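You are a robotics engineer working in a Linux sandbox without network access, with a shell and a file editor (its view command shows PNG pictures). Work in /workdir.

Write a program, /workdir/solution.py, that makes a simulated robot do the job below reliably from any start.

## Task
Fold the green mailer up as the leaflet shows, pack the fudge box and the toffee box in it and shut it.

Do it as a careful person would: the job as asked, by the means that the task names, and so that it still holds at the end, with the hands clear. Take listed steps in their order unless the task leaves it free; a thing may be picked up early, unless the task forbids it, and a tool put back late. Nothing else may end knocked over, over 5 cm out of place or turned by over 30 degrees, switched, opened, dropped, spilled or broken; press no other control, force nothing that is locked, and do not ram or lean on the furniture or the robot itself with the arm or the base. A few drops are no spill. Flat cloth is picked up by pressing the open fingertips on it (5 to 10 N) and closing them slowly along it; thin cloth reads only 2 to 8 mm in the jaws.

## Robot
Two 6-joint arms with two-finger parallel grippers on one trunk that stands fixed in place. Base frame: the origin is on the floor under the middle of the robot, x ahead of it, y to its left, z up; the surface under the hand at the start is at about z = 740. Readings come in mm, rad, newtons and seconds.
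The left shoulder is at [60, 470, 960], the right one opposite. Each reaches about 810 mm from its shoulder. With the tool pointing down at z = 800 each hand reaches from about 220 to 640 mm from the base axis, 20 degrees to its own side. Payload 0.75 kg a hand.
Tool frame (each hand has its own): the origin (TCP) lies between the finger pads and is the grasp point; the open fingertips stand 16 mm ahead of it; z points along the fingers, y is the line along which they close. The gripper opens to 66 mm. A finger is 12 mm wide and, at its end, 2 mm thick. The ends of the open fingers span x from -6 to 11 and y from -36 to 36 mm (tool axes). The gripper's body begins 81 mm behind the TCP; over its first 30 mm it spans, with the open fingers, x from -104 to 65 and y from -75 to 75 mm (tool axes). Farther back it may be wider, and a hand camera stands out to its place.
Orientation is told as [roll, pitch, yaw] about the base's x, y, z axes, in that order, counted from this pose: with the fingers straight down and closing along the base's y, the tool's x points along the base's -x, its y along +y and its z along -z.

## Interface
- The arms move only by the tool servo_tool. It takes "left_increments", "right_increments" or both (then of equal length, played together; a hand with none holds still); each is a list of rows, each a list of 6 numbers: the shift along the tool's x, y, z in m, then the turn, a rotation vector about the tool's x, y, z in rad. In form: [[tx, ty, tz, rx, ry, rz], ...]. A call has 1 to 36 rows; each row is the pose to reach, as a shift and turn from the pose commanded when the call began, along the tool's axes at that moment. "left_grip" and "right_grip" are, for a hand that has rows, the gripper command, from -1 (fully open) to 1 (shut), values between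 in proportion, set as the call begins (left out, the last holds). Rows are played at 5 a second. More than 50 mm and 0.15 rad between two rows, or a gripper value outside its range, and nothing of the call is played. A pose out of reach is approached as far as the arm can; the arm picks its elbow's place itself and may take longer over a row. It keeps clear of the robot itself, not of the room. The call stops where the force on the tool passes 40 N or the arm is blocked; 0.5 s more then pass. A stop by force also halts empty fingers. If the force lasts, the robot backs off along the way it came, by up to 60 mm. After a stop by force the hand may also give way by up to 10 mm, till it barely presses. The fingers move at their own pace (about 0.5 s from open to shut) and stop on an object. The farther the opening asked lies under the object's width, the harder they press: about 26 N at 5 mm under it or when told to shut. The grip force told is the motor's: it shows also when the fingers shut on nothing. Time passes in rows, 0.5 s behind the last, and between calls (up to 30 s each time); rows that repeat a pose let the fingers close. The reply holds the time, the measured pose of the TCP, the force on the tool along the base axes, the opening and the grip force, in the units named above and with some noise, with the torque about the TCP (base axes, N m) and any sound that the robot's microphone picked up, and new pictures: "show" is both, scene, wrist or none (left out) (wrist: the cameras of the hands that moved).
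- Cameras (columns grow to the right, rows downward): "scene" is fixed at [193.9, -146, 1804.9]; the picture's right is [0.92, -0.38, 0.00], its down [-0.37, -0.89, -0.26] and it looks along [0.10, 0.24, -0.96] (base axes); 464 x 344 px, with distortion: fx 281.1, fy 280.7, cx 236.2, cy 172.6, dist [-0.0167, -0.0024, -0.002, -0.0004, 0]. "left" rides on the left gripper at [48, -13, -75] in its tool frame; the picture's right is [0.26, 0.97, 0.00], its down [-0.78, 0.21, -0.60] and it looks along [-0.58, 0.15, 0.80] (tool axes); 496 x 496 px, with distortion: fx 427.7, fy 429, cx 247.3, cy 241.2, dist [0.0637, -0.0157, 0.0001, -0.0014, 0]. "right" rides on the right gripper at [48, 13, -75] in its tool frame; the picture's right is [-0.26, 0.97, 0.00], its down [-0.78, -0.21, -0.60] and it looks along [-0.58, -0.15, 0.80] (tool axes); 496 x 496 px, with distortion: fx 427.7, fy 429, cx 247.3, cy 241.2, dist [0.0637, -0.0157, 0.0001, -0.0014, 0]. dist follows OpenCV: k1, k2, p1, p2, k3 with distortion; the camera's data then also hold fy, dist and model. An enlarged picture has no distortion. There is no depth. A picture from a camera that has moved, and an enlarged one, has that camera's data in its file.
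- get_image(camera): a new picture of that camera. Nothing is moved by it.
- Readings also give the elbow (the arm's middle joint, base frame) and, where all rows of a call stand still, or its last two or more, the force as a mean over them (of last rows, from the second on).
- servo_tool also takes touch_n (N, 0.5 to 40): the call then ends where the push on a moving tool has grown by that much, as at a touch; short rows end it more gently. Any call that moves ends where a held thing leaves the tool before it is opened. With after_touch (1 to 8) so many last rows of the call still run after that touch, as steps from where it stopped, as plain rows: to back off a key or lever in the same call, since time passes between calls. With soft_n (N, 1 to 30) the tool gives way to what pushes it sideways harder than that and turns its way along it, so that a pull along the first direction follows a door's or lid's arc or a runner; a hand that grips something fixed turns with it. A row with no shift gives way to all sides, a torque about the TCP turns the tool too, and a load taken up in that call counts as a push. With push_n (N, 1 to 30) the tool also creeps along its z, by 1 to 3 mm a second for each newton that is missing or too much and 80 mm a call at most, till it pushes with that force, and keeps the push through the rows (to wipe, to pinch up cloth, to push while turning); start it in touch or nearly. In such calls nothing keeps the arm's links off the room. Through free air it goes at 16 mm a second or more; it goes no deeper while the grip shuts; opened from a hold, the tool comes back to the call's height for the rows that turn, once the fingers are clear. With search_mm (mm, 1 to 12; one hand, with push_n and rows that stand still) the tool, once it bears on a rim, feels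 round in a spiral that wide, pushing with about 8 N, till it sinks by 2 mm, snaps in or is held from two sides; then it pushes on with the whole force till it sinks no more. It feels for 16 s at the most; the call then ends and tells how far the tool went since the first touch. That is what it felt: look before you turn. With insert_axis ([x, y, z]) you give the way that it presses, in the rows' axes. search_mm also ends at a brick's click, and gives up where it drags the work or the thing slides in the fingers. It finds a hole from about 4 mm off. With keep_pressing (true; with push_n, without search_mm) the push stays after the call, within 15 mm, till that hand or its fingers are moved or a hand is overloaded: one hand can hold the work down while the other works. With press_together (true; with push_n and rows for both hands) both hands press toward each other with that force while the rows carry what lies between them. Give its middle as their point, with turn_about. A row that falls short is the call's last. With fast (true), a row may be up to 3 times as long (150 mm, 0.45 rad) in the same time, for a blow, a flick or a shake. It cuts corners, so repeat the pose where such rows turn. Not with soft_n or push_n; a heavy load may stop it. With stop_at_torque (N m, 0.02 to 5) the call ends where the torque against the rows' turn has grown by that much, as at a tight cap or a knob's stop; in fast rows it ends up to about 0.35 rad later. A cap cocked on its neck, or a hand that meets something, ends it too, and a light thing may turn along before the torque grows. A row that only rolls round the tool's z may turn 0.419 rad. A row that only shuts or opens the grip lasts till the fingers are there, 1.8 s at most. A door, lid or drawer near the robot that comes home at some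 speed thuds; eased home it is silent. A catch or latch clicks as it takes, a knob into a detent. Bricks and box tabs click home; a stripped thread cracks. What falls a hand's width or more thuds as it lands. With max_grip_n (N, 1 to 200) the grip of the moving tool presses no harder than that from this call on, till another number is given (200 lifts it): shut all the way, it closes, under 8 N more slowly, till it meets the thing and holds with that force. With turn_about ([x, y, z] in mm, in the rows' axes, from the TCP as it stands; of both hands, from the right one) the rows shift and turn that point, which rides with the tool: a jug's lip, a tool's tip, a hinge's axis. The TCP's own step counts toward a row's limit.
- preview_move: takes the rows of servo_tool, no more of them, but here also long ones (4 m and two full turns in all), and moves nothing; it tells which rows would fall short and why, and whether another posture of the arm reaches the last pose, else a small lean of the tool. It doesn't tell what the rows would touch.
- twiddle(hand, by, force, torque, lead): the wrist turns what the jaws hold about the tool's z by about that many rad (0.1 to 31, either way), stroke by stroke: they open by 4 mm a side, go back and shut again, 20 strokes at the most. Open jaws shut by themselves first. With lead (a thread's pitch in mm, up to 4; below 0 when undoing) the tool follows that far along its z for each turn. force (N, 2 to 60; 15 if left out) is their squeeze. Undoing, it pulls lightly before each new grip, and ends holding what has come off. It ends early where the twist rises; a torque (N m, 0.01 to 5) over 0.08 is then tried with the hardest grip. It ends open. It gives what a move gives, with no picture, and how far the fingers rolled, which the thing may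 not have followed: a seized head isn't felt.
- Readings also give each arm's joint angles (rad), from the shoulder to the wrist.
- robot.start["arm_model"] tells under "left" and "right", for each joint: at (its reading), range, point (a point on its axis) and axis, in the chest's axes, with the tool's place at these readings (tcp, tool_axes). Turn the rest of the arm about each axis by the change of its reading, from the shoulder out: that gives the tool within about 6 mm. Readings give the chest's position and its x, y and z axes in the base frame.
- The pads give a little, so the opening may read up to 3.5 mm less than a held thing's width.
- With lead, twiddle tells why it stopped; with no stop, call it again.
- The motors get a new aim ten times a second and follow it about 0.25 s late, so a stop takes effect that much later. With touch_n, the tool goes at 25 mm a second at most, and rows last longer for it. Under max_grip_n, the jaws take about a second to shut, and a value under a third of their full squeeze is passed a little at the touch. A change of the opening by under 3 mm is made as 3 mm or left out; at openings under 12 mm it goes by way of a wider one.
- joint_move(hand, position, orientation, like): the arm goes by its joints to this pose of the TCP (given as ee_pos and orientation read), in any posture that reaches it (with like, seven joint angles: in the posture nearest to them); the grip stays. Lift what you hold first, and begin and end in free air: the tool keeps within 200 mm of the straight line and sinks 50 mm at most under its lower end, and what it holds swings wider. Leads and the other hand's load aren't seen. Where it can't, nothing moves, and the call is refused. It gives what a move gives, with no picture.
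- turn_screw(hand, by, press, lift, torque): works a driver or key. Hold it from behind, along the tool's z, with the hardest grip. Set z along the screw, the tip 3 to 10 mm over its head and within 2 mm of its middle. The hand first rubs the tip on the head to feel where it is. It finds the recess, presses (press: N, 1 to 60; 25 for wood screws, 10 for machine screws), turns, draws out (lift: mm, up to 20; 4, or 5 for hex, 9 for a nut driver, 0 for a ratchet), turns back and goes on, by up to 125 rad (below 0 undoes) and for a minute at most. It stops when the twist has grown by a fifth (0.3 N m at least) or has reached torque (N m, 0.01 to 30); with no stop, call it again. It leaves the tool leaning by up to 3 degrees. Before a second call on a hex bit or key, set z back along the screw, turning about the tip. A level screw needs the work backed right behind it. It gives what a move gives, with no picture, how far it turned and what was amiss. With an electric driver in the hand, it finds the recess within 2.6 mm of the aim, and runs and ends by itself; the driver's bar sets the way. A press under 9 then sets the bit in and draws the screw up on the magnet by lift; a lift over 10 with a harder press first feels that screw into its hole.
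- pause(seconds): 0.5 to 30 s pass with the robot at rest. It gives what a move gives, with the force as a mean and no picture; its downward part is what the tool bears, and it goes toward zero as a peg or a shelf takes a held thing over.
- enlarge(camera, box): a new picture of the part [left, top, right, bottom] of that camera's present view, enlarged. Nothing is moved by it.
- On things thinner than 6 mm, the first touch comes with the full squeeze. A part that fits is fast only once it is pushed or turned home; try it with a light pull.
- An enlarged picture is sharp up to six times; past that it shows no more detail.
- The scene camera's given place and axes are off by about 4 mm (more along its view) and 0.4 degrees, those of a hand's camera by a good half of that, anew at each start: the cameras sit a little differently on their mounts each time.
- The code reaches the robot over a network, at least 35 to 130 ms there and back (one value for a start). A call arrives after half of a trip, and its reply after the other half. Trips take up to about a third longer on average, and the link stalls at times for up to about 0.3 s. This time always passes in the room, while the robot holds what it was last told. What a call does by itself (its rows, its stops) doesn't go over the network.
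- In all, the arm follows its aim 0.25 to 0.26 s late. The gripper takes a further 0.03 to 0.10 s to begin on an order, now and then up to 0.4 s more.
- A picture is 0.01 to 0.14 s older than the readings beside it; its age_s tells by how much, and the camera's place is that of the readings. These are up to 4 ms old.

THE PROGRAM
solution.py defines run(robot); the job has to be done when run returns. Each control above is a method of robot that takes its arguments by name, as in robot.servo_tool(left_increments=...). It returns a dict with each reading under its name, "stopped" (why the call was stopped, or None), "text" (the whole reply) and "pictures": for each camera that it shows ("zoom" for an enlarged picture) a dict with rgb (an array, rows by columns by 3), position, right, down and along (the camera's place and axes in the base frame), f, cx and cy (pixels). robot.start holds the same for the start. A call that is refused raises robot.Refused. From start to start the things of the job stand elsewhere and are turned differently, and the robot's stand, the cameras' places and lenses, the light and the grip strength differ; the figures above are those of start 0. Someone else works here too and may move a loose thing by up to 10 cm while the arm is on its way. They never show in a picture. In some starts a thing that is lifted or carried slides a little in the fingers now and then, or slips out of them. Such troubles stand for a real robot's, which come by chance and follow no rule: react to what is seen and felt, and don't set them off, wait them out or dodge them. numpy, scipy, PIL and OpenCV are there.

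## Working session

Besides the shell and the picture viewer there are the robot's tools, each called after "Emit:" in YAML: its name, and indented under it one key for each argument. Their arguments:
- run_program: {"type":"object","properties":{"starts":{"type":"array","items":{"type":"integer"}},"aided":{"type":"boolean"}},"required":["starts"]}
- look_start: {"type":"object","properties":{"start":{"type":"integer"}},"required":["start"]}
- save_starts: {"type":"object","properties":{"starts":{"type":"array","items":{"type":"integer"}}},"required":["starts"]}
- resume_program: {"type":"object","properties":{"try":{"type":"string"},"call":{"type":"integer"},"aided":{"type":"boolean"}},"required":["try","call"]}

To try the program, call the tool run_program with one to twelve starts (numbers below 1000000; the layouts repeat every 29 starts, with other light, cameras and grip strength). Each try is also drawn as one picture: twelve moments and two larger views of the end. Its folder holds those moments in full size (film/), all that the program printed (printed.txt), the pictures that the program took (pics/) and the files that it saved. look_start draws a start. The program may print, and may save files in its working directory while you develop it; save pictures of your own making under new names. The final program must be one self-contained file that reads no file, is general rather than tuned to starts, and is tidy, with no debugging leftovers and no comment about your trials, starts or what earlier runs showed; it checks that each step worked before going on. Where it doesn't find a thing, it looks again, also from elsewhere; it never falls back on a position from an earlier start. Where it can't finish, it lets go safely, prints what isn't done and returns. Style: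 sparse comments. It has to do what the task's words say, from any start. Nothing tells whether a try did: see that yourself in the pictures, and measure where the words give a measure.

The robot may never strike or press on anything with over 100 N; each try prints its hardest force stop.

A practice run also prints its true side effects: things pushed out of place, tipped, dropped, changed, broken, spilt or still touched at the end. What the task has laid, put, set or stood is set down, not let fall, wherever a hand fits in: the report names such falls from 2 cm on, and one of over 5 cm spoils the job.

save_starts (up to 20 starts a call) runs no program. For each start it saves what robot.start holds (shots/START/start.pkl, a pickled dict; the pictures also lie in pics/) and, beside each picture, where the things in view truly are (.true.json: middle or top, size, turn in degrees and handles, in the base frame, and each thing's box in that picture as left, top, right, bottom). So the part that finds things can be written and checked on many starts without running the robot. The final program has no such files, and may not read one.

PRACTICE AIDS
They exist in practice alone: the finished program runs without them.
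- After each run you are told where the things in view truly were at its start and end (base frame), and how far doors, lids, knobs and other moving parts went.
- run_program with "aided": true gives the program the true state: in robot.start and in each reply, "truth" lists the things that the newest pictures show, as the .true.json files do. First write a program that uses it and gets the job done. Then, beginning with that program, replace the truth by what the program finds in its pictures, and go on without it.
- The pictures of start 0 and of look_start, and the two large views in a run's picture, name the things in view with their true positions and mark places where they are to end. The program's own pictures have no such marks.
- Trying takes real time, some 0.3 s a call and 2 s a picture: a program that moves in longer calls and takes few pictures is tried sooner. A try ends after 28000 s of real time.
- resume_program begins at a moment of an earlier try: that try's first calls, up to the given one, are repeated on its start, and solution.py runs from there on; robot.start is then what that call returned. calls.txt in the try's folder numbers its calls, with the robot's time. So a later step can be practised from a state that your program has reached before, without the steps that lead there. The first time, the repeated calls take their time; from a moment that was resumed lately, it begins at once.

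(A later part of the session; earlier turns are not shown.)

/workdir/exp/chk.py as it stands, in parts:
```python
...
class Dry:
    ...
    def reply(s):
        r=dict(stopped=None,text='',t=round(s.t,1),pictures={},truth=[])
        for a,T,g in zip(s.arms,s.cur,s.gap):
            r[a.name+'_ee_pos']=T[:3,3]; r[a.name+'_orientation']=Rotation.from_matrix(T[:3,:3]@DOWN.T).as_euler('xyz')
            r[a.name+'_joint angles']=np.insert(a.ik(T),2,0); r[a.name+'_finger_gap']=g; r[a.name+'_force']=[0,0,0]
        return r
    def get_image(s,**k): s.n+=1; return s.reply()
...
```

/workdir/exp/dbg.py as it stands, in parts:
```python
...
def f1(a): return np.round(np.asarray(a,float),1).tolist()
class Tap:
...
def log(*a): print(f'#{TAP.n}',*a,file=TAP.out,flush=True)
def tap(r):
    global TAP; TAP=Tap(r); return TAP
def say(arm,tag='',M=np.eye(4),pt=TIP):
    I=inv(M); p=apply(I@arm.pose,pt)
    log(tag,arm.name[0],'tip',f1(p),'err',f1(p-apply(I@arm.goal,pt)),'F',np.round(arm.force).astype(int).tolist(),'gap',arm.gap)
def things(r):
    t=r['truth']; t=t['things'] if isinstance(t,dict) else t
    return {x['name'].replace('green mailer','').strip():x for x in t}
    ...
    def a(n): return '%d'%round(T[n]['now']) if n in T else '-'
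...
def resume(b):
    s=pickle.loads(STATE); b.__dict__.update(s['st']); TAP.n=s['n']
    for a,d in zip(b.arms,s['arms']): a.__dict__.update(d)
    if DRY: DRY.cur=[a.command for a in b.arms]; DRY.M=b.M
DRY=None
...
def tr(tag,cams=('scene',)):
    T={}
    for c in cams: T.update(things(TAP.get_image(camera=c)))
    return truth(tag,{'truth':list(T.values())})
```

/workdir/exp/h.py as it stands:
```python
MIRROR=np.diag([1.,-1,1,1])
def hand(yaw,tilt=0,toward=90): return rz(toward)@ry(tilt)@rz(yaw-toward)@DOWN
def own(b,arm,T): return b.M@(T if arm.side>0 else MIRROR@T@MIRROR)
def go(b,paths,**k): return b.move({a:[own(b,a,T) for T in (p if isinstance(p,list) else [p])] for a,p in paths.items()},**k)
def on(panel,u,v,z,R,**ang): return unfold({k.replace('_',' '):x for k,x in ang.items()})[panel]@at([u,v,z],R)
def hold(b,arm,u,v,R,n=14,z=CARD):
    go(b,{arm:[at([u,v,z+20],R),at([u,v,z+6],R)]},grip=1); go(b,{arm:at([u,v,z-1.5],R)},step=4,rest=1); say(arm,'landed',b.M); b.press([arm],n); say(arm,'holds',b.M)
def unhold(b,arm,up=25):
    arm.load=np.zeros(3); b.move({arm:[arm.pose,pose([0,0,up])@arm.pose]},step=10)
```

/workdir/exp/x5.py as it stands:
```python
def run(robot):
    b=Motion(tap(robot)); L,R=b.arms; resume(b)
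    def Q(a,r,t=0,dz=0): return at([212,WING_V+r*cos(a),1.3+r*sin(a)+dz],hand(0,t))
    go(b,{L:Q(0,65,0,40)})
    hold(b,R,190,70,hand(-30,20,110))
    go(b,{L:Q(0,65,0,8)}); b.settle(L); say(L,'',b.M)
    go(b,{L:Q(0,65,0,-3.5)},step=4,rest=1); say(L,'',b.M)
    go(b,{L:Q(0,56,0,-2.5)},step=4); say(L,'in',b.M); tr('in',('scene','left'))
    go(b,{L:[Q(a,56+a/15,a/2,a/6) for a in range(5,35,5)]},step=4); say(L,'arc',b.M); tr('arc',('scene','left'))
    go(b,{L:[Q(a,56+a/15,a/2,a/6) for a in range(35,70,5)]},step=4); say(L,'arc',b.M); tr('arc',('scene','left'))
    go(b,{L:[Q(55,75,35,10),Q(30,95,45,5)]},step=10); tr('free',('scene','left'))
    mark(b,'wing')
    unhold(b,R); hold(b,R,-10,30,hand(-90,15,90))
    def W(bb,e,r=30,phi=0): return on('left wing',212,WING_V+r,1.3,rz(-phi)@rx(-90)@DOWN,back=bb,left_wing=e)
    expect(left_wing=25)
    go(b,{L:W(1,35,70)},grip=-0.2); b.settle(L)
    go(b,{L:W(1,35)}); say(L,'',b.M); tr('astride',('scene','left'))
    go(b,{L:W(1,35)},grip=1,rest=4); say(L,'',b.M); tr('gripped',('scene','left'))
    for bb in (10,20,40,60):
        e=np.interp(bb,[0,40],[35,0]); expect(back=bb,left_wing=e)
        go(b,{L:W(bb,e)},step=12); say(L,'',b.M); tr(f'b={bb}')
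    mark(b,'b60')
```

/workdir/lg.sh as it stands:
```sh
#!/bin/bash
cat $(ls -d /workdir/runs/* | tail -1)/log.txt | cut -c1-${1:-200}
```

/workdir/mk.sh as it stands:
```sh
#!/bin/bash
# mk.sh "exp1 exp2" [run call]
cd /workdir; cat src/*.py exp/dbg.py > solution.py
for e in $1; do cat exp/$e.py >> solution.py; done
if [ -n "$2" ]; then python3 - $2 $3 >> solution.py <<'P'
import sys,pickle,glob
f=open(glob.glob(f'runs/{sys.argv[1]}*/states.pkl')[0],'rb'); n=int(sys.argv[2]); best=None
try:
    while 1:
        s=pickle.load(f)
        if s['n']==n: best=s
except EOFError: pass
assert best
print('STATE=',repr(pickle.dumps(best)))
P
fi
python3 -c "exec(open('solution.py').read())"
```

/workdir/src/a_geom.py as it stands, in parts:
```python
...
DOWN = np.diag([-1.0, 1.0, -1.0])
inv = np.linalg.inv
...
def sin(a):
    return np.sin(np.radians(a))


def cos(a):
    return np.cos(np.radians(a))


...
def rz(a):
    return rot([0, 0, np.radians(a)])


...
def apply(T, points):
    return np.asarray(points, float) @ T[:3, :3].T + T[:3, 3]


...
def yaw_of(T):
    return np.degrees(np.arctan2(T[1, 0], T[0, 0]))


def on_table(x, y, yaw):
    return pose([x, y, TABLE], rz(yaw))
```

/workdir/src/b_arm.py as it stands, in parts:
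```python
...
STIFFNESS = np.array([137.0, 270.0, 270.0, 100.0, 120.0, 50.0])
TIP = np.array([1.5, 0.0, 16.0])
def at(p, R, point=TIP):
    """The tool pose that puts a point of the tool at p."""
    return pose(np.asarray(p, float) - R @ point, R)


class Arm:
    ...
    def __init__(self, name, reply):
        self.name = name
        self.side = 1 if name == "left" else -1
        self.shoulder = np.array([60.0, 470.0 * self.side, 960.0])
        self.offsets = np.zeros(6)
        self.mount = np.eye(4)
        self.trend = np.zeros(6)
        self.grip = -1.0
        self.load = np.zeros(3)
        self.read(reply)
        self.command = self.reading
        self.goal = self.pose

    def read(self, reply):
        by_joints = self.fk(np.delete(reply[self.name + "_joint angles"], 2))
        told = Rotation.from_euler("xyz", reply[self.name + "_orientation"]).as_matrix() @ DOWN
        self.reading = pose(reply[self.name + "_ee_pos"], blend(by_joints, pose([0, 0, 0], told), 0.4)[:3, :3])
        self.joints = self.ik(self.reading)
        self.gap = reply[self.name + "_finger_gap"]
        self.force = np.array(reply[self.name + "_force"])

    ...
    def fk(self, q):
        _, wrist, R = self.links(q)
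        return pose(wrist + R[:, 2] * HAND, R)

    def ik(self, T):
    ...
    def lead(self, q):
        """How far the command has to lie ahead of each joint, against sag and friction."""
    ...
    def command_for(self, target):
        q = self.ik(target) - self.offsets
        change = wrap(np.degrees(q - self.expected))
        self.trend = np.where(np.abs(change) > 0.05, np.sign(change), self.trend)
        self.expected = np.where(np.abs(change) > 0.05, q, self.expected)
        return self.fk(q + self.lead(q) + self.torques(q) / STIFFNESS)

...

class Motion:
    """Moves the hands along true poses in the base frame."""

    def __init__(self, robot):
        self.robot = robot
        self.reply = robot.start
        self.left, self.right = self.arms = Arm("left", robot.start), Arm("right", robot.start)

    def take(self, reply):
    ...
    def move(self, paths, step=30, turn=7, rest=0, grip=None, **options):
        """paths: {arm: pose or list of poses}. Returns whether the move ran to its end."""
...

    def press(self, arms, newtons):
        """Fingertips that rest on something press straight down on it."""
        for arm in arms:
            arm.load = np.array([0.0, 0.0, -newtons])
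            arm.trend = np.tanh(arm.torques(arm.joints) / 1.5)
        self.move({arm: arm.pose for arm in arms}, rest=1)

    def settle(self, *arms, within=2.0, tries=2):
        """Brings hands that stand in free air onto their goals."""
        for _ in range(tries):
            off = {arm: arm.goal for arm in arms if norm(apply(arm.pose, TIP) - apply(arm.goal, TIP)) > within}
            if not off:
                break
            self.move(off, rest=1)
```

```bash
cd /workdir; ./lg.sh 125
```

```text
#10 landed r tip [190.6, -69.4, 4.0] err [0.6, 0.6, 2.9] F [0, 1, 8] gap 0.0
#11 holds r tip [189.9, -70.1, 3.9] err [-0.7, -0.6, -0.1] F [6, 5, 15] gap 0.0
#12  l tip [211.2, 161.0, 9.7] err [-0.8, -0.8, 0.4] F [0, 0, 2] gap 0.0
#13  l tip [212.6, 159.8, -0.7] err [0.6, -2.0, 1.5] F [-9, 6, 6] gap 0.0
#14 in l tip [213.5, 158.7, -0.7] err [1.5, 5.9, 0.5] F [-14, 14, 6] gap 0.0
#16 in ([291.0, -4.0, 742.0], 3.0, 0) F - B 0 lid 0 tk 0 |L fe - be 0 w 0,0,0 wg 0 |R fe - be 0 w 0,0,- wg 0
#17 arc l tip [211.3, 144.8, 37.1] err [-0.7, -2.2, 1.8] F [11, -7, -3] gap 0.0
#19 arc ([291.0, -4.0, 742.0], 3.0, 0) F - B 0 lid 0 tk 0 |L fe - be 0 w 0,0,0 wg 0 |R fe - be 0 w 0,0,- wg 0
#20 arc l tip [211.6, 120.1, 68.9] err [-0.4, -2.2, 2.1] F [9, -6, -4] gap 0.0
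#22 arc ([291.0, -4.0, 742.0], 3.0, 0) F - B 0 lid 0 tk 0 |L fe - be 0 w 0,0,- wg 0 |R fe - be 0 w 0,0,0 wg 0
#25 free ([291.0, -4.0, 742.0], 3.0, 0) F - B 0 lid 0 tk 0 |L fe - be 0 w 0,0,0 wg 0 |R fe - be 0 w 0,0,- wg 0
#25 MARK wing t 38.3
#28 landed r tip [-9.5, -29.8, 3.4] err [0.5, 0.2, 2.3] F [-5, -6, 8] gap 0.0
#29 holds r tip [-9.4, -30.0, 3.3] err [0.1, -0.2, -0.1] F [5, 12, 14] gap 0.0
#33  l tip [211.0, 120.1, 21.2] err [-0.7, -1.3, 0.2] F [-8, 5, 6] gap 39.9
#35 astride ([292.0, -3.0, 741.0], 3.0, 0) F 0 B 0 lid 0 tk 0 |L fe 0 be 0 w 0,-,- wg 0 |R fe 0 be 0 w 0,0,0 wg -
#36  l tip [212.2, 119.7, 21.3] err [0.5, -1.6, 0.2] F [-2, 0, -4] gap 0.0
#38 gripped ([292.0, -3.0, 741.0], 3.0, 0) F 0 B 0 lid 0 tk 0 |L fe 0 be 0 w 0,-,- wg 0 |R fe 0 be 0 w 0,0,0 wg -
#39  l tip [206.1, 121.7, 37.8] err [-1.4, -2.0, -1.8] F [8, -4, -6] gap 0.0
#40 b=10 ([292.0, -3.0, 741.0], 3.0, 0) F 0 B 0 lid 0 tk 0 |L fe 0 be 0 w 0,-,- wg 0 |R fe 0 be 0 w 0,0,0 wg -
#41  l tip [200.0, 123.1, 57.7] err [-0.1, -2.3, -1.8] F [2, -2, 2] gap 0.0
#42 b=20 ([292.0, -3.0, 741.0], 3.0, 0) F 0 B 0 lid 0 tk 0 |L fe 0 be 0 w 0,-,- wg 0 |R fe 0 be 0 w 0,0,0 wg -
#43  l tip [177.2, 124.6, 92.6] err [-0.8, -2.2, -2.2] F [-7, 2, 5] gap 0.0
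#44 b=40 ([291.0, -3.0, 741.0], 3.0, 0) F 0 B 0 lid 0 tk - |L fe 0 be 0 w 0,0,- wg 0 |R fe 0 be 0 w 0,0,0 wg -
#45  l tip [139.6, 126.2, 127.8] err [0.4, -0.6, 0.5] F [7, -1, -7] gap 0.0
#46 b=60 ([291.0, -3.0, 741.0], 3.0, 0) F 0 B 0 lid 0 tk - |L fe 0 be 0 w 0,0,- wg 0 |R fe 0 be 0 w 0,0,0 wg -
#46 MARK b60 t 55.1
```

```bash
cd /workdir; python3 - <<'E'
s=open('src/b_arm.py').read()
s=s.replace('''        self.load = np.zeros(3)
''','')
i=s.index("        return self.fk(q + self.lead(q) + self.torques"); j=s.index("class Motion")
s=s[:i]+'''        return self.fk(q + self.lead(q))

    def bearing(self, T, force):
        """The goal at which fingertips that are stopped at pose T exert this force."""
        q, tip = self.ik(T), apply(T, TIP)
        torques = np.array([(apply(self.fk(q + d), TIP) - tip) @ force for d in 1e-3 * np.eye(6)])
        return self.fk(q + torques / STIFFNESS)


'''+s[j:]
i=s.index("    def press("); j=s.index("    def settle(")
s=s[:i]+s[j:]
open('src/b_arm.py','w').write(s)
s=open('exp/h.py').read()
s=s.replace("b.press([arm],n)","b.move({arm:arm.bearing(arm.pose,[0,0,-n])},rest=1)").replace("arm.load=np.zeros(3); ","")
s+='''
def push(b,arm,T,F):
    F=np.array(F,float)*[1,arm.side,1]
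    return own(b,arm,T) if DRY else arm.bearing(own(b,arm,T),b.M[:3,:3]@F)
'''
s=s.replace("b.move({arm:arm.bearing(arm.pose,[0,0,-n])},rest=1)","b.move({arm:arm.bearing(arm.pose,[0,0,0 if DRY else -n])},rest=1)")
open('exp/h.py','w').write(s)
s=open('exp/x5.py').read()
i=s.index("    go(b,{L:Q(0,65,0,8)})"); j=s.index("    go(b,{L:[Q(55,75,35,10)")
s=s[:i]+'''    go(b,{L:Q(0,67,0,8)}); say(L,'',b.M)
    go(b,{L:[Q(0,66,0,-1.3),Q(0,61,0,-1.3)]},step=3,rest=1); say(L,'',b.M)
    b.move({L:push(b,L,Q(0,61,0,-1.3),[0,-7,-1])},step=4,rest=1); say(L,'in',b.M); tr('in',('scene','left'))
    def A(a):
        f=7-a/15; return push(b,L,Q(a,61,a/2,-1.3),[0,-f*cos(a),-f*sin(a)])
    b.move({L:[A(a) for a in (2,4,7,10,15,20,25,30)]},step=4); say(L,'arc',b.M); tr('arc',('scene','left'))
    b.move({L:[A(a) for a in range(35,70,5)]},step=4); say(L,'arc',b.M); tr('arc',('scene','left'))
'''+s[j:]
open('exp/x5.py','w').write(s)
E
./mk.sh "h x5" 019 7
```

```text
(no output)
```

Emit:
resume_program:
  try: "019_start16"
  call: 7
  aided: true

```text
start 16: the program ran to its end; ended at 53 s after 37 calls; force stops 0; side effects: xmas box is still touched; picture: runs/021_start16/film.png
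truly, at the start (base frame, mm): green mailer middle [292.0, -4.0, 741.0], turned -86.0 degrees; fudge box middle [381.0, 320.0, 751.0], turned -11.0 degrees; green mailer inside top [296.0, -3.0, 743.0], turned -86.0 degrees; toffee box middle [325.0, -384.0, 750.0], turned -127.0 degrees; green mailer left outer wall middle [283.0, 139.0, 741.0], turned to 0.0 degrees (shut 90.0, open 0.0); green mailer left back ear middle [383.0, 137.0, 741.0], turned to 0.0 degrees (shut 90.0, open 0.0); green mailer left wall top middle [280.0, 177.0, 741.0], turned to 0.0 degrees (shut 90.0, open 0.0); green mailer left inner wall middle [278.0, 214.0, 741.0], turned to 0.0 degrees (shut 90.0, open 0.0); green mailer left front ear middle [184.0, 125.0, 741.0], turned to -0.0 degrees (shut 90.0, open 0.0); green mailer back wall middle [392.0, 3.0, 741.0], turned to -0.0 degrees (shut 90.0, open 0.0); green mailer left lid wing middle [485.0, 131.0, 741.0], turned to 0.0 degrees (shut 90.0, open 0.0); green mailer right wall top middle [303.0, -184.0, 741.0], turned to 0.0 degrees (shut 90.0, open 0.0); green mailer right outer wall middle [300.0, -146.0, 741.0], turned to 0.0 degrees (shut 90.0, open 0.0); green mailer right inner wall middle [305.0, -221.0, 741.0], turned to 0.0 degrees (shut 90.0, open 0.0); green mailer right back ear middle [399.0, -132.0, 741.0], turned to 0.0 degrees (shut 90.0, open 0.0); green mailer right front ear middle [200.0, -145.0, 741.0], turned to -0.0 degrees (shut 90.0, open 0.0)
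truly, at the end (base frame, mm): green mailer middle [292.0, -5.0, 741.0], turned -87.0 degrees; fudge box middle [381.0, 320.0, 751.0], turned -11.0 degrees; green mailer inside top [296.0, -5.0, 743.0], turned -87.0 degrees; toffee box middle [325.0, -384.0, 750.0], turned -127.0 degrees; green mailer front wall middle [192.0, -10.0, 742.0], turned to 0.0 degrees (shut 90.0, open 0.0); green mailer right outer wall middle [299.0, -148.0, 742.0], turned to 0.0 degrees (shut 90.0, open 0.0); green mailer back wall middle [393.0, 0.0, 742.0], turned to 0.0 degrees (shut 90.0, open 0.0); green mailer left back ear middle [385.0, 135.0, 742.0], turned to 0.0 degrees (shut 90.0, open 0.0); green mailer right front ear middle [199.0, -145.0, 742.0], turned to 0.0 degrees (shut 90.0, open 0.0); green mailer left lid wing middle [488.0, 128.0, 742.0], turned to 0.3 degrees (shut 90.0, open 0.0); green mailer right wall top middle [301.0, -186.0, 742.0], turned to -0.0 degrees (shut 90.0, open 0.0); green mailer right back ear middle [399.0, -135.0, 742.0], turned to 0.0 degrees (shut 90.0, open 0.0); green mailer left outer wall middle [285.0, 138.0, 742.0], turned to 0.0 degrees (shut 90.0, open 0.0); green mailer right inner wall middle [303.0, -223.0, 742.0], turned to -0.0 degrees (shut 90.0, open 0.0); green mailer left wall top middle [284.0, 176.0, 742.0], turned to 0.0 degrees (shut 90.0, open 0.0); green mailer left front ear middle [186.0, 125.0, 742.0], turned to 0.0 degrees (shut 90.0, open 0.0)
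truly, parts that move: green mailer left outer wall turns from 90 (shut) to 0 (open) degrees: 0 at the start, 0 to 0 on the way, 0 at the end; green mailer left back ear turns from 90 (shut) to 0 (open) degrees: 0 at the start, 0 to 0 on the way, 0 at the end; green mailer left wall top turns from 90 (shut) to 0 (open) degrees: 0 at the start, 0 to 0 on the way, 0 at the end; green mailer left inner wall turns from 90 (shut) to 0 (open) degrees: 0 at the start, 0 to 0 on the way, -0 at the end; green mailer left front ear turns from 90 (shut) to 0 (open) degrees: -0 at the start, -0 to -0 on the way, 0 at the end; green mailer back wall turns from 90 (shut) to 0 (open) degrees: -0 at the start, -0 to -0 on the way, 0 at the end; green mailer left lid wing turns from 90 (shut) to 0 (open) degrees: 0 at the start, 0 to 2.3 on the way, 0.3 at the end; green mailer right wall top turns from 90 (shut) to 0 (open) degrees: 0 at the start, 0 to 0 on the way, -0 at the end
```

```bash
cd /workdir; ./lg.sh 115
```

```text
#10 landed r tip [190.7, -69.3, 4.1] err [0.7, 0.7, 3.0] F [1, 0, 8] gap 0.0
#11 holds r tip [190.1, -70.1, 3.8] err [10.8, 8.0, 23.1] F [11, 12, 15] gap 0.0
#12  l tip [212.3, 163.8, 10.7] err [0.3, -0.0, 1.4] F [2, -1, 2] gap 0.0
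#13  l tip [212.4, 158.3, -0.3] err [0.4, 0.5, -0.3] F [-13, 10, 4] gap 0.0
#14 in l tip [215.2, 155.8, 2.0] err [8.6, 10.6, -0.2] F [-3, 11, -3] gap 0.0
#16 in ([292.0, -4.0, 742.0], 3.0, 0) F - B 0 lid 0 tk 0 |L fe - be 0 w 0,0,0 wg 2 |R fe - be 0 w 0,0,- wg 0
#17 arc l tip [207.7, 142.3, 30.3] err [0.3, -1.2, 1.0] F [12, -7, -3] gap 0.0
#19 arc ([292.0, -5.0, 742.0], 3.0, 0) F - B 0 lid 0 tk 0 |L fe - be 0 w 0,0,0 wg 0 |R fe - be 0 w 0,0,- wg 0
#20 arc l tip [209.3, 120.3, 54.1] err [-0.2, -1.7, 1.9] F [10, -5, -3] gap 0.0
#22 arc ([292.0, -5.0, 742.0], 3.0, 0) F - B 0 lid 0 tk 0 |L fe - be 0 w 0,0,0 wg 0 |R fe - be 0 w 0,0,- wg 0
#25 free ([292.0, -5.0, 742.0], 3.0, 0) F - B 0 lid 0 tk 0 |L fe - be 0 w 0,0,0 wg 0 |R fe - be 0 w 0,0,- wg 0
#25 MARK wing t 38.1
#28 landed r tip [-8.8, -30.6, 3.4] err [1.2, -0.6, 2.3] F [-4, -8, 8] gap 0.0
#29 holds r tip [-9.1, -32.0, 3.4] err [6.7, 8.8, 15.8] F [6, 13, 15] gap 0.0
#31  l tip [210.7, 119.5, 21.4] err [-1.0, -1.8, 0.3] F [-7, 4, 4] gap 40.0
#33 astride ([293.0, -4.0, 741.0], 3.0, 0) F 0 B 0 lid 0 tk 0 |L fe 0 be 0 w 0,-,- wg 0 |R fe 0 be 0 w 0,0,0 wg -
#34  l tip [211.8, 120.8, 21.8] err [0.1, -0.6, 0.7] F [0, 0, -5] gap 0.0
#36 gripped ([293.0, -5.0, 741.0], 3.0, 0) F 0 B 0 lid 0 tk 0 |L fe 0 be 0 w 0,-,- wg 0 |R fe 0 be 0 w 0,0,0 wg -
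#37  l tip [206.2, 122.1, 38.2] err [-1.3, -1.6, -1.4] F [8, -4, -7] gap 0.0
#38 b=10 ([292.0, -5.0, 741.0], 3.0, 0) F 0 B 0 lid 0 tk 0 |L fe 0 be 0 w 0,-,- wg 0 |R fe 0 be 0 w 0,0,0 wg -
#39  l tip [199.9, 123.9, 58.8] err [-0.2, -1.6, -0.8] F [2, -1, 3] gap 0.0
#40 b=20 ([292.0, -5.0, 741.0], 3.0, 0) F 0 B 0 lid 0 tk 0 |L fe 0 be 0 w 0,-,- wg 0 |R fe 0 be 0 w 0,0,0 wg -
#41  l tip [176.4, 125.1, 93.6] err [-1.6, -1.7, -1.3] F [-7, 1, 5] gap 0.0
#42 b=40 ([292.0, -5.0, 741.0], 3.0, 0) F 0 B 0 lid 0 tk - |L fe 0 be 0 w 0,0,- wg 0 |R fe 0 be 0 w 0,0,0 wg -
#43  l tip [140.3, 124.9, 127.0] err [1.1, -1.9, -0.3] F [7, -1, -7] gap 0.0
#44 b=60 ([292.0, -5.0, 741.0], 3.0, 0) F 0 B 0 lid - tk - |L fe 0 be 0 w 0,0,0 wg 0 |R fe 0 be 0 w 0,0,0 wg -
#44 MARK b60 t 53.4
```

```bash
cd /workdir; cat > exp/x7.py <<'E'
def w(tag):
    T=things(TAP.get_image(camera='left')); T=T if 'left lid wing' in T else things(TAP.get_image(camera='scene'))
    p=apply(inv(B.M)@B.left.pose,TIP+[0,OFF*B.left.gap/2,0])
    log(tag,'wing',T.get('left lid wing',{}).get('now'),'tip',f1(p),'F',np.round(B.left.force).tolist(),'gap',B.left.gap,B.reply['left_gripper_force'])
def run(robot):
    global B,OFF
    B=b=Motion(tap(robot)); L,R=b.arms; resume(b)
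    go(b,{L:at([212,170,40],DOWN)})
    hold(b,R,190,70,hand(-30,20,110),18)
    for t,pre in ((0,13),(25,6),(25,12),(42,10)):
        OFF=0; log('closed',t,pre)
        Q=lambda v,z:at([212,v,z],hand(0,t),TIP+[0,-2,0])
        go(b,{L:[Q(166,20),Q(165,7)]}); z0=4*sin(t)*.8
        go(b,{L:[Q(163,z0),Q(156,z0)]},step=3); w(' at')
        go(b,{L:Q(156-pre,z0)},step=3); w(' in')
        go(b,{L:Q(156-pre,z0+4)},step=1); w(' 4')
        go(b,{L:Q(156-pre,z0+10)},step=1.5); w(' 10')
        go(b,{L:Q(170,15)},step=8)
    for t,n in ((10,3),(30,3),(20,7)):
        OFF=1; log('pad',t,n)
        Q=lambda v,z,g=50:at([212,v,z],hand(0,t),TIP+[0,g/2,0])
        go(b,{L:[Q(166,20),Q(163,7)]},grip=1-50/33,max_grip_n=n); z0=2*sin(t)
        go(b,{L:[Q(161,z0),Q(157,z0)]},step=3); w(' at')
        go(b,{L:Q(157,z0)},grip=1,rest=5); w(' in')
        go(b,{L:Q(157,z0+4)},step=1); w(' 4')
        go(b,{L:Q(157,z0+10)},step=1.5); w(' 10')
        go(b,{L:Q(175,20)},step=8,grip=1-50/33)
E
./mk.sh "h x7" 019 7
```

```text
(no output)
```

Emit:
resume_program:
  try: "019_start16"
  call: 7
  aided: true

```text
start 16: the program ran to its end; ended at 92 s after 74 calls; force stops 0; side effects: xmas box lid is still touched; picture: runs/022_start16/film.png
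truly, at the start (base frame, mm): green mailer middle [292.0, -4.0, 741.0], turned -86.0 degrees; fudge box middle [381.0, 320.0, 751.0], turned -11.0 degrees; green mailer inside top [296.0, -3.0, 743.0], turned -86.0 degrees; toffee box middle [325.0, -384.0, 750.0], turned -127.0 degrees; green mailer left outer wall middle [283.0, 139.0, 741.0], turned to 0.0 degrees (shut 90.0, open 0.0); green mailer left back ear middle [383.0, 137.0, 741.0], turned to 0.0 degrees (shut 90.0, open 0.0); green mailer left wall top middle [280.0, 177.0, 741.0], turned to 0.0 degrees (shut 90.0, open 0.0); green mailer left inner wall middle [278.0, 214.0, 741.0], turned to 0.0 degrees (shut 90.0, open 0.0); green mailer left front ear middle [184.0, 125.0, 741.0], turned to -0.0 degrees (shut 90.0, open 0.0); green mailer back wall middle [392.0, 3.0, 741.0], turned to -0.0 degrees (shut 90.0, open 0.0); green mailer left lid wing middle [485.0, 131.0, 741.0], turned to 0.0 degrees (shut 90.0, open 0.0); green mailer right wall top middle [303.0, -184.0, 741.0], turned to 0.0 degrees (shut 90.0, open 0.0); green mailer right outer wall middle [300.0, -146.0, 741.0], turned to 0.0 degrees (shut 90.0, open 0.0); green mailer right inner wall middle [305.0, -221.0, 741.0], turned to 0.0 degrees (shut 90.0, open 0.0); green mailer right back ear middle [399.0, -132.0, 741.0], turned to 0.0 degrees (shut 90.0, open 0.0); green mailer right front ear middle [200.0, -145.0, 741.0], turned to -0.0 degrees (shut 90.0, open 0.0)
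truly, at the end (base frame, mm): green mailer middle [297.0, 4.0, 742.0], turned -90.0 degrees; fudge box middle [381.0, 320.0, 751.0], turned -11.0 degrees; green mailer inside top [301.0, 4.0, 743.0], turned -90.0 degrees; toffee box middle [325.0, -384.0, 750.0], turned -127.0 degrees; green mailer right lid wing middle [498.0, -120.0, 742.0], turned to 0.1 degrees (shut 90.0, open 0.0); green mailer left lid wing middle [499.0, 126.0, 741.0], turned to -0.0 degrees (shut 90.0, open 0.0); green mailer lid middle [497.0, 3.0, 741.0], turned to 0.0 degrees (shut 90.0, open 0.0); green mailer left back ear middle [397.0, 138.0, 742.0], turned to 0.0 degrees (shut 90.0, open 0.0); green mailer right back ear middle [396.0, -132.0, 742.0], turned to 0.0 degrees (shut 90.0, open 0.0); green mailer back wall middle [398.0, 3.0, 741.0], turned to -0.0 degrees (shut 90.0, open 0.0); green mailer tuck flap middle [593.0, 3.0, 742.0], turned to 0.0 degrees (shut 90.0, open 0.0); green mailer left outer wall middle [297.0, 147.0, 742.0], turned to 0.0 degrees (shut 90.0, open 0.0); green mailer left wall top middle [297.0, 185.0, 742.0], turned to -0.0 degrees (shut 90.0, open 0.0); green mailer right outer wall middle [296.0, -139.0, 742.0], turned to 0.0 degrees (shut 90.0, open 0.0); green mailer left inner wall middle [297.0, 222.0, 742.0], turned to -0.0 degrees (shut 90.0, open 0.0); green mailer right wall top middle [296.0, -177.0, 742.0], turned to -0.0 degrees (shut 90.0, open 0.0)
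truly, parts that move: green mailer left outer wall turns from 90 (shut) to 0 (open) degrees: 0 at the start, 0 to 0 on the way, 0 at the end; green mailer left back ear turns from 90 (shut) to 0 (open) degrees: 0 at the start, 0 to 0 on the way, 0 at the end; green mailer left wall top turns from 90 (shut) to 0 (open) degrees: 0 at the start, 0 to 0 on the way, -0 at the end; green mailer left inner wall turns from 90 (shut) to 0 (open) degrees: 0 at the start, 0 to 0 on the way, -0 at the end; green mailer left front ear turns from 90 (shut) to 0 (open) degrees: -0 at the start, -0 to -0 on the way, -0 at the end; green mailer back wall turns from 90 (shut) to 0 (open) degrees: -0 at the start, -0 to -0 on the way, -0 at the end; green mailer left lid wing turns from 90 (shut) to 0 (open) degrees: 0 at the start, 0 to 7 on the way, -0 at the end; green mailer right wall top turns from 90 (shut) to 0 (open) degrees: 0 at the start, 0 to 0 on the way, -0 at the end
```

```bash
cd /workdir; ./lg.sh 115
```

```text
#10 landed r tip [190.3, -68.6, 4.1] err [0.3, 1.4, 3.0] F [2, -1, 8] gap 0.0
#11 holds r tip [190.3, -68.9, 4.0] err [14.7, 11.1, 29.8] F [7, 5, 18] gap 0.0
#11 closed 0 13
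#14  at wing -0.0 tip [211.9, 158.8, -0.1] F [-13.0, 11.0, 4.0] gap 0.0 24.1
#16  in wing -0.0 tip [217.4, 156.8, -0.5] F [-15.0, 19.0, 8.0] gap 0.0 24.6
#18  4 wing 1.7 tip [218.7, 156.1, 1.5] F [7.0, 6.0, -5.0] gap 0.0 24.8
#20  10 wing 0.8 tip [210.5, 147.4, 8.7] F [5.0, -5.0, -4.0] gap 0.0 24.2
#21 closed 25 6
#24  at wing 0.5 tip [212.1, 155.8, -0.1] F [-10.0, 6.0, 4.0] gap 0.0 24.1
#26  in wing 0.0 tip [216.3, 154.9, 0.0] F [-11.0, 11.0, 6.0] gap 0.0 24.2
#28  4 wing 2.1 tip [215.6, 155.1, 2.3] F [10.0, -1.0, -6.0] gap 0.0 24.5
#30  10 wing 1.3 tip [211.4, 149.0, 10.5] F [9.0, -4.0, -6.0] gap 0.0 23.8
#31 closed 25 12
#34  at wing 1.3 tip [209.4, 157.3, 0.3] F [-9.0, 4.0, 3.0] gap 0.0 24.5
#36  in wing 0.7 tip [213.5, 154.3, 0.1] F [-12.0, 15.0, 7.0] gap 0.0 25.2
#38  4 wing 0.8 tip [214.7, 154.3, -0.0] F [0.0, 6.0, -6.0] gap 0.0 24.1
#40  10 wing 7.0 tip [214.9, 153.7, 6.5] F [-1.0, 8.0, -6.0] gap 0.0 24.9
#41 closed 42 10
#44  at wing 0.1 tip [209.6, 155.6, 1.1] F [-8.0, 4.0, 4.0] gap 0.0 24.5
#46  in wing 0.0 tip [216.2, 153.5, 0.6] F [-8.0, 13.0, 7.0] gap 0.0 24.8
#48  4 wing 0.0 tip [211.1, 147.0, 4.7] F [7.0, -3.0, -5.0] gap 0.0 24.0
#50  10 wing 0.0 tip [210.0, 145.3, 11.3] F [6.0, -3.0, -6.0] gap 0.0 24.8
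#51 pad 10 3
#54  at wing 0.0 tip [212.0, 157.2, -0.2] F [-10.0, 7.0, 2.0] gap 49.6 0.0
#56  in wing -0.0 tip [212.3, 152.8, -0.3] F [-4.0, 6.0, 5.0] gap 33.6 2.2
#58  4 wing 4.6 tip [213.8, 152.4, 4.7] F [8.0, -1.0, -6.0] gap 33.6 2.7
#60  10 wing 0.4 tip [209.8, 141.9, 13.6] F [-0.0, -0.0, -5.0] gap 18.3 0.0
#61 pad 30 3
#64  at wing 0.4 tip [210.2, 156.0, 0.9] F [-8.0, 6.0, 4.0] gap 50.2 0.1
#66  in wing 0.4 tip [212.0, 146.7, 6.8] F [-9.0, 5.0, 2.0] gap 26.4 0.1
#68  4 wing 0.4 tip [211.0, 134.8, 18.5] F [10.0, -5.0, -5.0] gap 0.0 0.6
#70  10 wing 0.4 tip [209.7, 134.2, 23.0] F [5.0, -3.0, -4.0] gap 0.0 0.9
#71 pad 20 7
#74  at wing 0.4 tip [211.5, 155.8, 0.3] F [-10.0, 6.0, 3.0] gap 50.1 0.2
#76  in wing 1.7 tip [213.5, 151.6, 3.1] F [9.0, 1.0, -4.0] gap 28.9 3.0
#78  4 wing 4.7 tip [214.5, 151.3, 5.8] F [4.0, 5.0, -6.0] gap 16.5 3.6
#80  10 wing -0.0 tip [211.3, 132.4, 21.0] F [2.0, -0.0, -4.0] gap 0.0 25.6
```

```bash
cd /workdir
cat > exp/x7.py <<'E'
def w(tag,pt):
    T=things(TAP.get_image(camera='left'))
    p=apply(inv(B.M)@B.left.pose,pt)
    log(tag,'wing',T.get('left lid wing',{}).get('now'),'tip',f1(p),'F',np.round(B.left.force).tolist())
def refind(b):
    T=things(TAP.get_image(camera='scene')); Fl={'left lid wing':(202,122),'right lid wing':(202,-122)}
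    P=[];Q=[]
    for n,x in T.items():
        if n in REF and 'pivot' in x and abs(x['now'])<2: P.append(REF[n]); Q.append(x['pivot'][:2])
    P,Q=np.array(P),np.array(Q); a,c=P-P.mean(0),Q-Q.mean(0)
    y=np.degrees(np.arctan2((a[:,0]*c[:,1]-a[:,1]*c[:,0]).sum(),(a*c).sum())); t=Q.mean(0)-rz(y)[:2,:2]@P.mean(0)
    b.M=on_table(*t,y)
REF={'front wall':(-66.5,0),'back wall':(66.5,0),'lid':(135.6,0),'tuck flap':(265.1,0)}
for s,n in ((1,'left'),(-1,'right')): REF.update({n+' outer wall':(0,108.3*s),n+' wall top':(0,177.4*s),n+' inner wall':(0,184.2*s),n+' front ear':(-101.3*1,105*s),n+' back ear':(101.3,105*s)})
def run(robot):
    global B
    B=b=Motion(tap(robot)); L,R=b.arms; resume(b)
    M0=b.M; refind(b); log('check',f1((inv(M0)@b.M)[:2,3]),f1(yaw_of(inv(M0)@b.M)))
    go(b,{L:at([212,190,50],DOWN)})
    hold(b,R,205,60,hand(-30,20,110),20)
    for rep in range(3):
      for name,t,gap,f,pre in (('A',8,66,8,0),('B',8,66,0,11),('C',22,0,10,0),('D',22,0,0,12)):
        pt=TIP+[0,33 if gap else -2,0]; z0=(2 if gap else 4)*sin(t)-.7
        Q=lambda v,z:at([212,v,z],hand(0,t),pt)
        P=lambda z:push(b,L,Q(156.4-pre-z*z/120,z0+z),[0,-f,0])
        go(b,{L:[Q(168,20),Q(165,7)]},grip=1-gap/33)
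        go(b,{L:[Q(162,z0),Q(156,z0)]},step=3); a=f1(apply(inv(b.M)@L.pose,pt))
        b.move({L:P(0)},step=4); c=f1(apply(inv(b.M)@L.pose,pt))
        b.move({L:[P(3),P(7),P(12)]},step=5); w(f'{name} {a} {c}',pt)
        go(b,{L:Q(172,15)},step=8); refind(b)
    log('moved',f1((inv(M0)@b.M)[:2,3]),f1(yaw_of(inv(M0)@b.M)))
E
./mk.sh "h x7" 019 7
```

```text
(no output)
```

Emit:
resume_program:
  try: "019_start16"
  call: 7
  aided: true

```text
start 16: the program ran to its end; ended at 110 s after 89 calls; force stops 0; side effects: xmas box lid is still touched; picture: runs/023_start16/film.png
truly, at the start (base frame, mm): green mailer middle [292.0, -4.0, 741.0], turned -86.0 degrees; fudge box middle [381.0, 320.0, 751.0], turned -11.0 degrees; green mailer inside top [296.0, -3.0, 743.0], turned -86.0 degrees; toffee box middle [325.0, -384.0, 750.0], turned -127.0 degrees; green mailer left outer wall middle [283.0, 139.0, 741.0], turned to 0.0 degrees (shut 90.0, open 0.0); green mailer left back ear middle [383.0, 137.0, 741.0], turned to 0.0 degrees (shut 90.0, open 0.0); green mailer left wall top middle [280.0, 177.0, 741.0], turned to 0.0 degrees (shut 90.0, open 0.0); green mailer left inner wall middle [278.0, 214.0, 741.0], turned to 0.0 degrees (shut 90.0, open 0.0); green mailer left front ear middle [184.0, 125.0, 741.0], turned to -0.0 degrees (shut 90.0, open 0.0); green mailer back wall middle [392.0, 3.0, 741.0], turned to -0.0 degrees (shut 90.0, open 0.0); green mailer left lid wing middle [485.0, 131.0, 741.0], turned to 0.0 degrees (shut 90.0, open 0.0); green mailer right wall top middle [303.0, -184.0, 741.0], turned to 0.0 degrees (shut 90.0, open 0.0); green mailer right outer wall middle [300.0, -146.0, 741.0], turned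 to 0.0 degrees (shut 90.0, open 0.0); green mailer right inner wall middle [305.0, -221.0, 741.0], turned to 0.0 degrees (shut 90.0, open 0.0); green mailer right back ear middle [399.0, -132.0, 741.0], turned to 0.0 degrees (shut 90.0, open 0.0); green mailer right front ear middle [200.0, -145.0, 741.0], turned to -0.0 degrees (shut 90.0, open 0.0)
truly, at the end (base frame, mm): green mailer middle [300.0, 8.0, 742.0], turned -92.0 degrees; fudge box middle [381.0, 320.0, 751.0], turned -11.0 degrees; green mailer inside top [304.0, 8.0, 743.0], turned -92.0 degrees; toffee box middle [325.0, -384.0, 750.0], turned -127.0 degrees; green mailer right lid wing middle [497.0, -122.0, 742.0], turned to 0.1 degrees (shut 90.0, open 0.0); green mailer left lid wing middle [506.0, 123.0, 742.0], turned to 0.6 degrees (shut 90.0, open 0.0); green mailer lid middle [500.0, 1.0, 741.0], turned to 0.0 degrees (shut 90.0, open 0.0); green mailer tuck flap middle [596.0, -3.0, 742.0], turned to 0.0 degrees (shut 90.0, open 0.0); green mailer left back ear middle [404.0, 139.0, 742.0], turned to 0.0 degrees (shut 90.0, open 0.0); green mailer back wall middle [401.0, 4.0, 741.0], turned to -0.0 degrees (shut 90.0, open 0.0); green mailer right back ear middle [395.0, -131.0, 742.0], turned to 0.0 degrees (shut 90.0, open 0.0); green mailer left wall top middle [306.0, 188.0, 742.0], turned to -0.0 degrees (shut 90.0, open 0.0); green mailer left outer wall middle [305.0, 151.0, 742.0], turned to 0.0 degrees (shut 90.0, open 0.0); green mailer left inner wall middle [308.0, 226.0, 742.0], turned to -0.0 degrees (shut 90.0, open 0.0); green mailer right outer wall middle [295.0, -135.0, 742.0], turned to 0.0 degrees (shut 90.0, open 0.0); green mailer right wall top middle [293.0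, -173.0, 742.0], turned to -0.0 degrees (shut 90.0, open 0.0)
truly, parts that move: green mailer left outer wall turns from 90 (shut) to 0 (open) degrees: 0 at the start, 0 to 0 on the way, 0 at the end; green mailer left back ear turns from 90 (shut) to 0 (open) degrees: 0 at the start, 0 to 0 on the way, 0 at the end; green mailer left wall top turns from 90 (shut) to 0 (open) degrees: 0 at the start, 0 to 0 on the way, -0 at the end; green mailer left inner wall turns from 90 (shut) to 0 (open) degrees: 0 at the start, 0 to 0 on the way, -0 at the end; green mailer left front ear turns from 90 (shut) to 0 (open) degrees: -0 at the start, -0 to -0 on the way, -0 at the end; green mailer back wall turns from 90 (shut) to 0 (open) degrees: -0 at the start, -0 to -0 on the way, -0 at the end; green mailer left lid wing turns from 90 (shut) to 0 (open) degrees: 0 at the start, 0 to 12.8 on the way, 0.6 at the end; green mailer right wall top turns from 90 (shut) to 0 (open) degrees: 0 at the start, 0 to 0 on the way, -0 at the end
```

```bash
cd /workdir; ./lg.sh 135
```

```text
#8 check [-0.7, -0.0] -0.3
#11 landed r tip [205.9, -58.7, 4.1] err [0.9, 1.3, 3.0] F [1, 0, 6] gap 0.0
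#12 holds r tip [205.6, -59.2, 3.7] err [16.2, 12.5, 34.7] F [11, 9, 21] gap 0.0
#17 A [212.3, 158.4, -0.2] [215.2, 156.4, 2.1] wing 12.8 tip [214.9, 155.1, 12.7] F [2.0, 8.0, -4.0]
#24 B [212.6, 158.1, -0.2] [214.9, 157.0, -0.6] wing 4.6 tip [215.6, 156.3, 4.4] F [-3.0, 11.0, -5.0]
#31 C [212.8, 157.6, 0.6] [215.5, 156.6, 1.2] wing 0.6 tip [203.8, 137.1, 18.6] F [0.0, 1.0, -5.0]
#38 D [213.1, 157.8, 0.6] [216.1, 156.4, 0.5] wing 5.6 tip [216.3, 156.1, 5.9] F [-1.0, 9.0, -6.0]
#45 A [213.1, 158.4, -0.5] [214.9, 157.3, 0.5] wing 11.6 tip [215.1, 156.3, 11.8] F [2.0, 9.0, -6.0]
#52 B [212.4, 158.2, -0.3] [213.7, 157.6, -0.4] wing 6.2 tip [214.5, 157.2, 6.1] F [-6.0, 10.0, -5.0]
#59 C [211.4, 157.7, 0.7] [213.4, 157.2, 1.6] wing 12.3 tip [213.9, 155.7, 13.4] F [2.0, 13.0, -5.0]
#66 D [212.7, 157.5, 0.7] [216.9, 157.4, 0.7] wing 8.4 tip [218.2, 156.3, 9.4] F [4.0, 8.0, -5.0]
#73 A [212.2, 158.3, -0.1] [214.6, 157.2, 2.2] wing 11.6 tip [214.9, 156.0, 11.8] F [-0.0, 9.0, -6.0]
#80 B [214.3, 158.3, -0.5] [214.7, 157.7, -0.4] wing 8.0 tip [216.8, 156.7, 8.0] F [3.0, 5.0, -5.0]
#87 C [211.9, 157.5, 0.6] [214.3, 156.9, 0.9] wing 0.1 tip [204.6, 138.2, 17.3] F [-2.0, 1.0, -4.0]
#94 D [212.2, 157.7, 0.8] [215.6, 156.8, 0.8] wing 0.6 tip [211.4, 142.3, 14.3] F [-1.0, 0.0, -4.0]
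#96 moved [8.5, 11.1] -5.8
```

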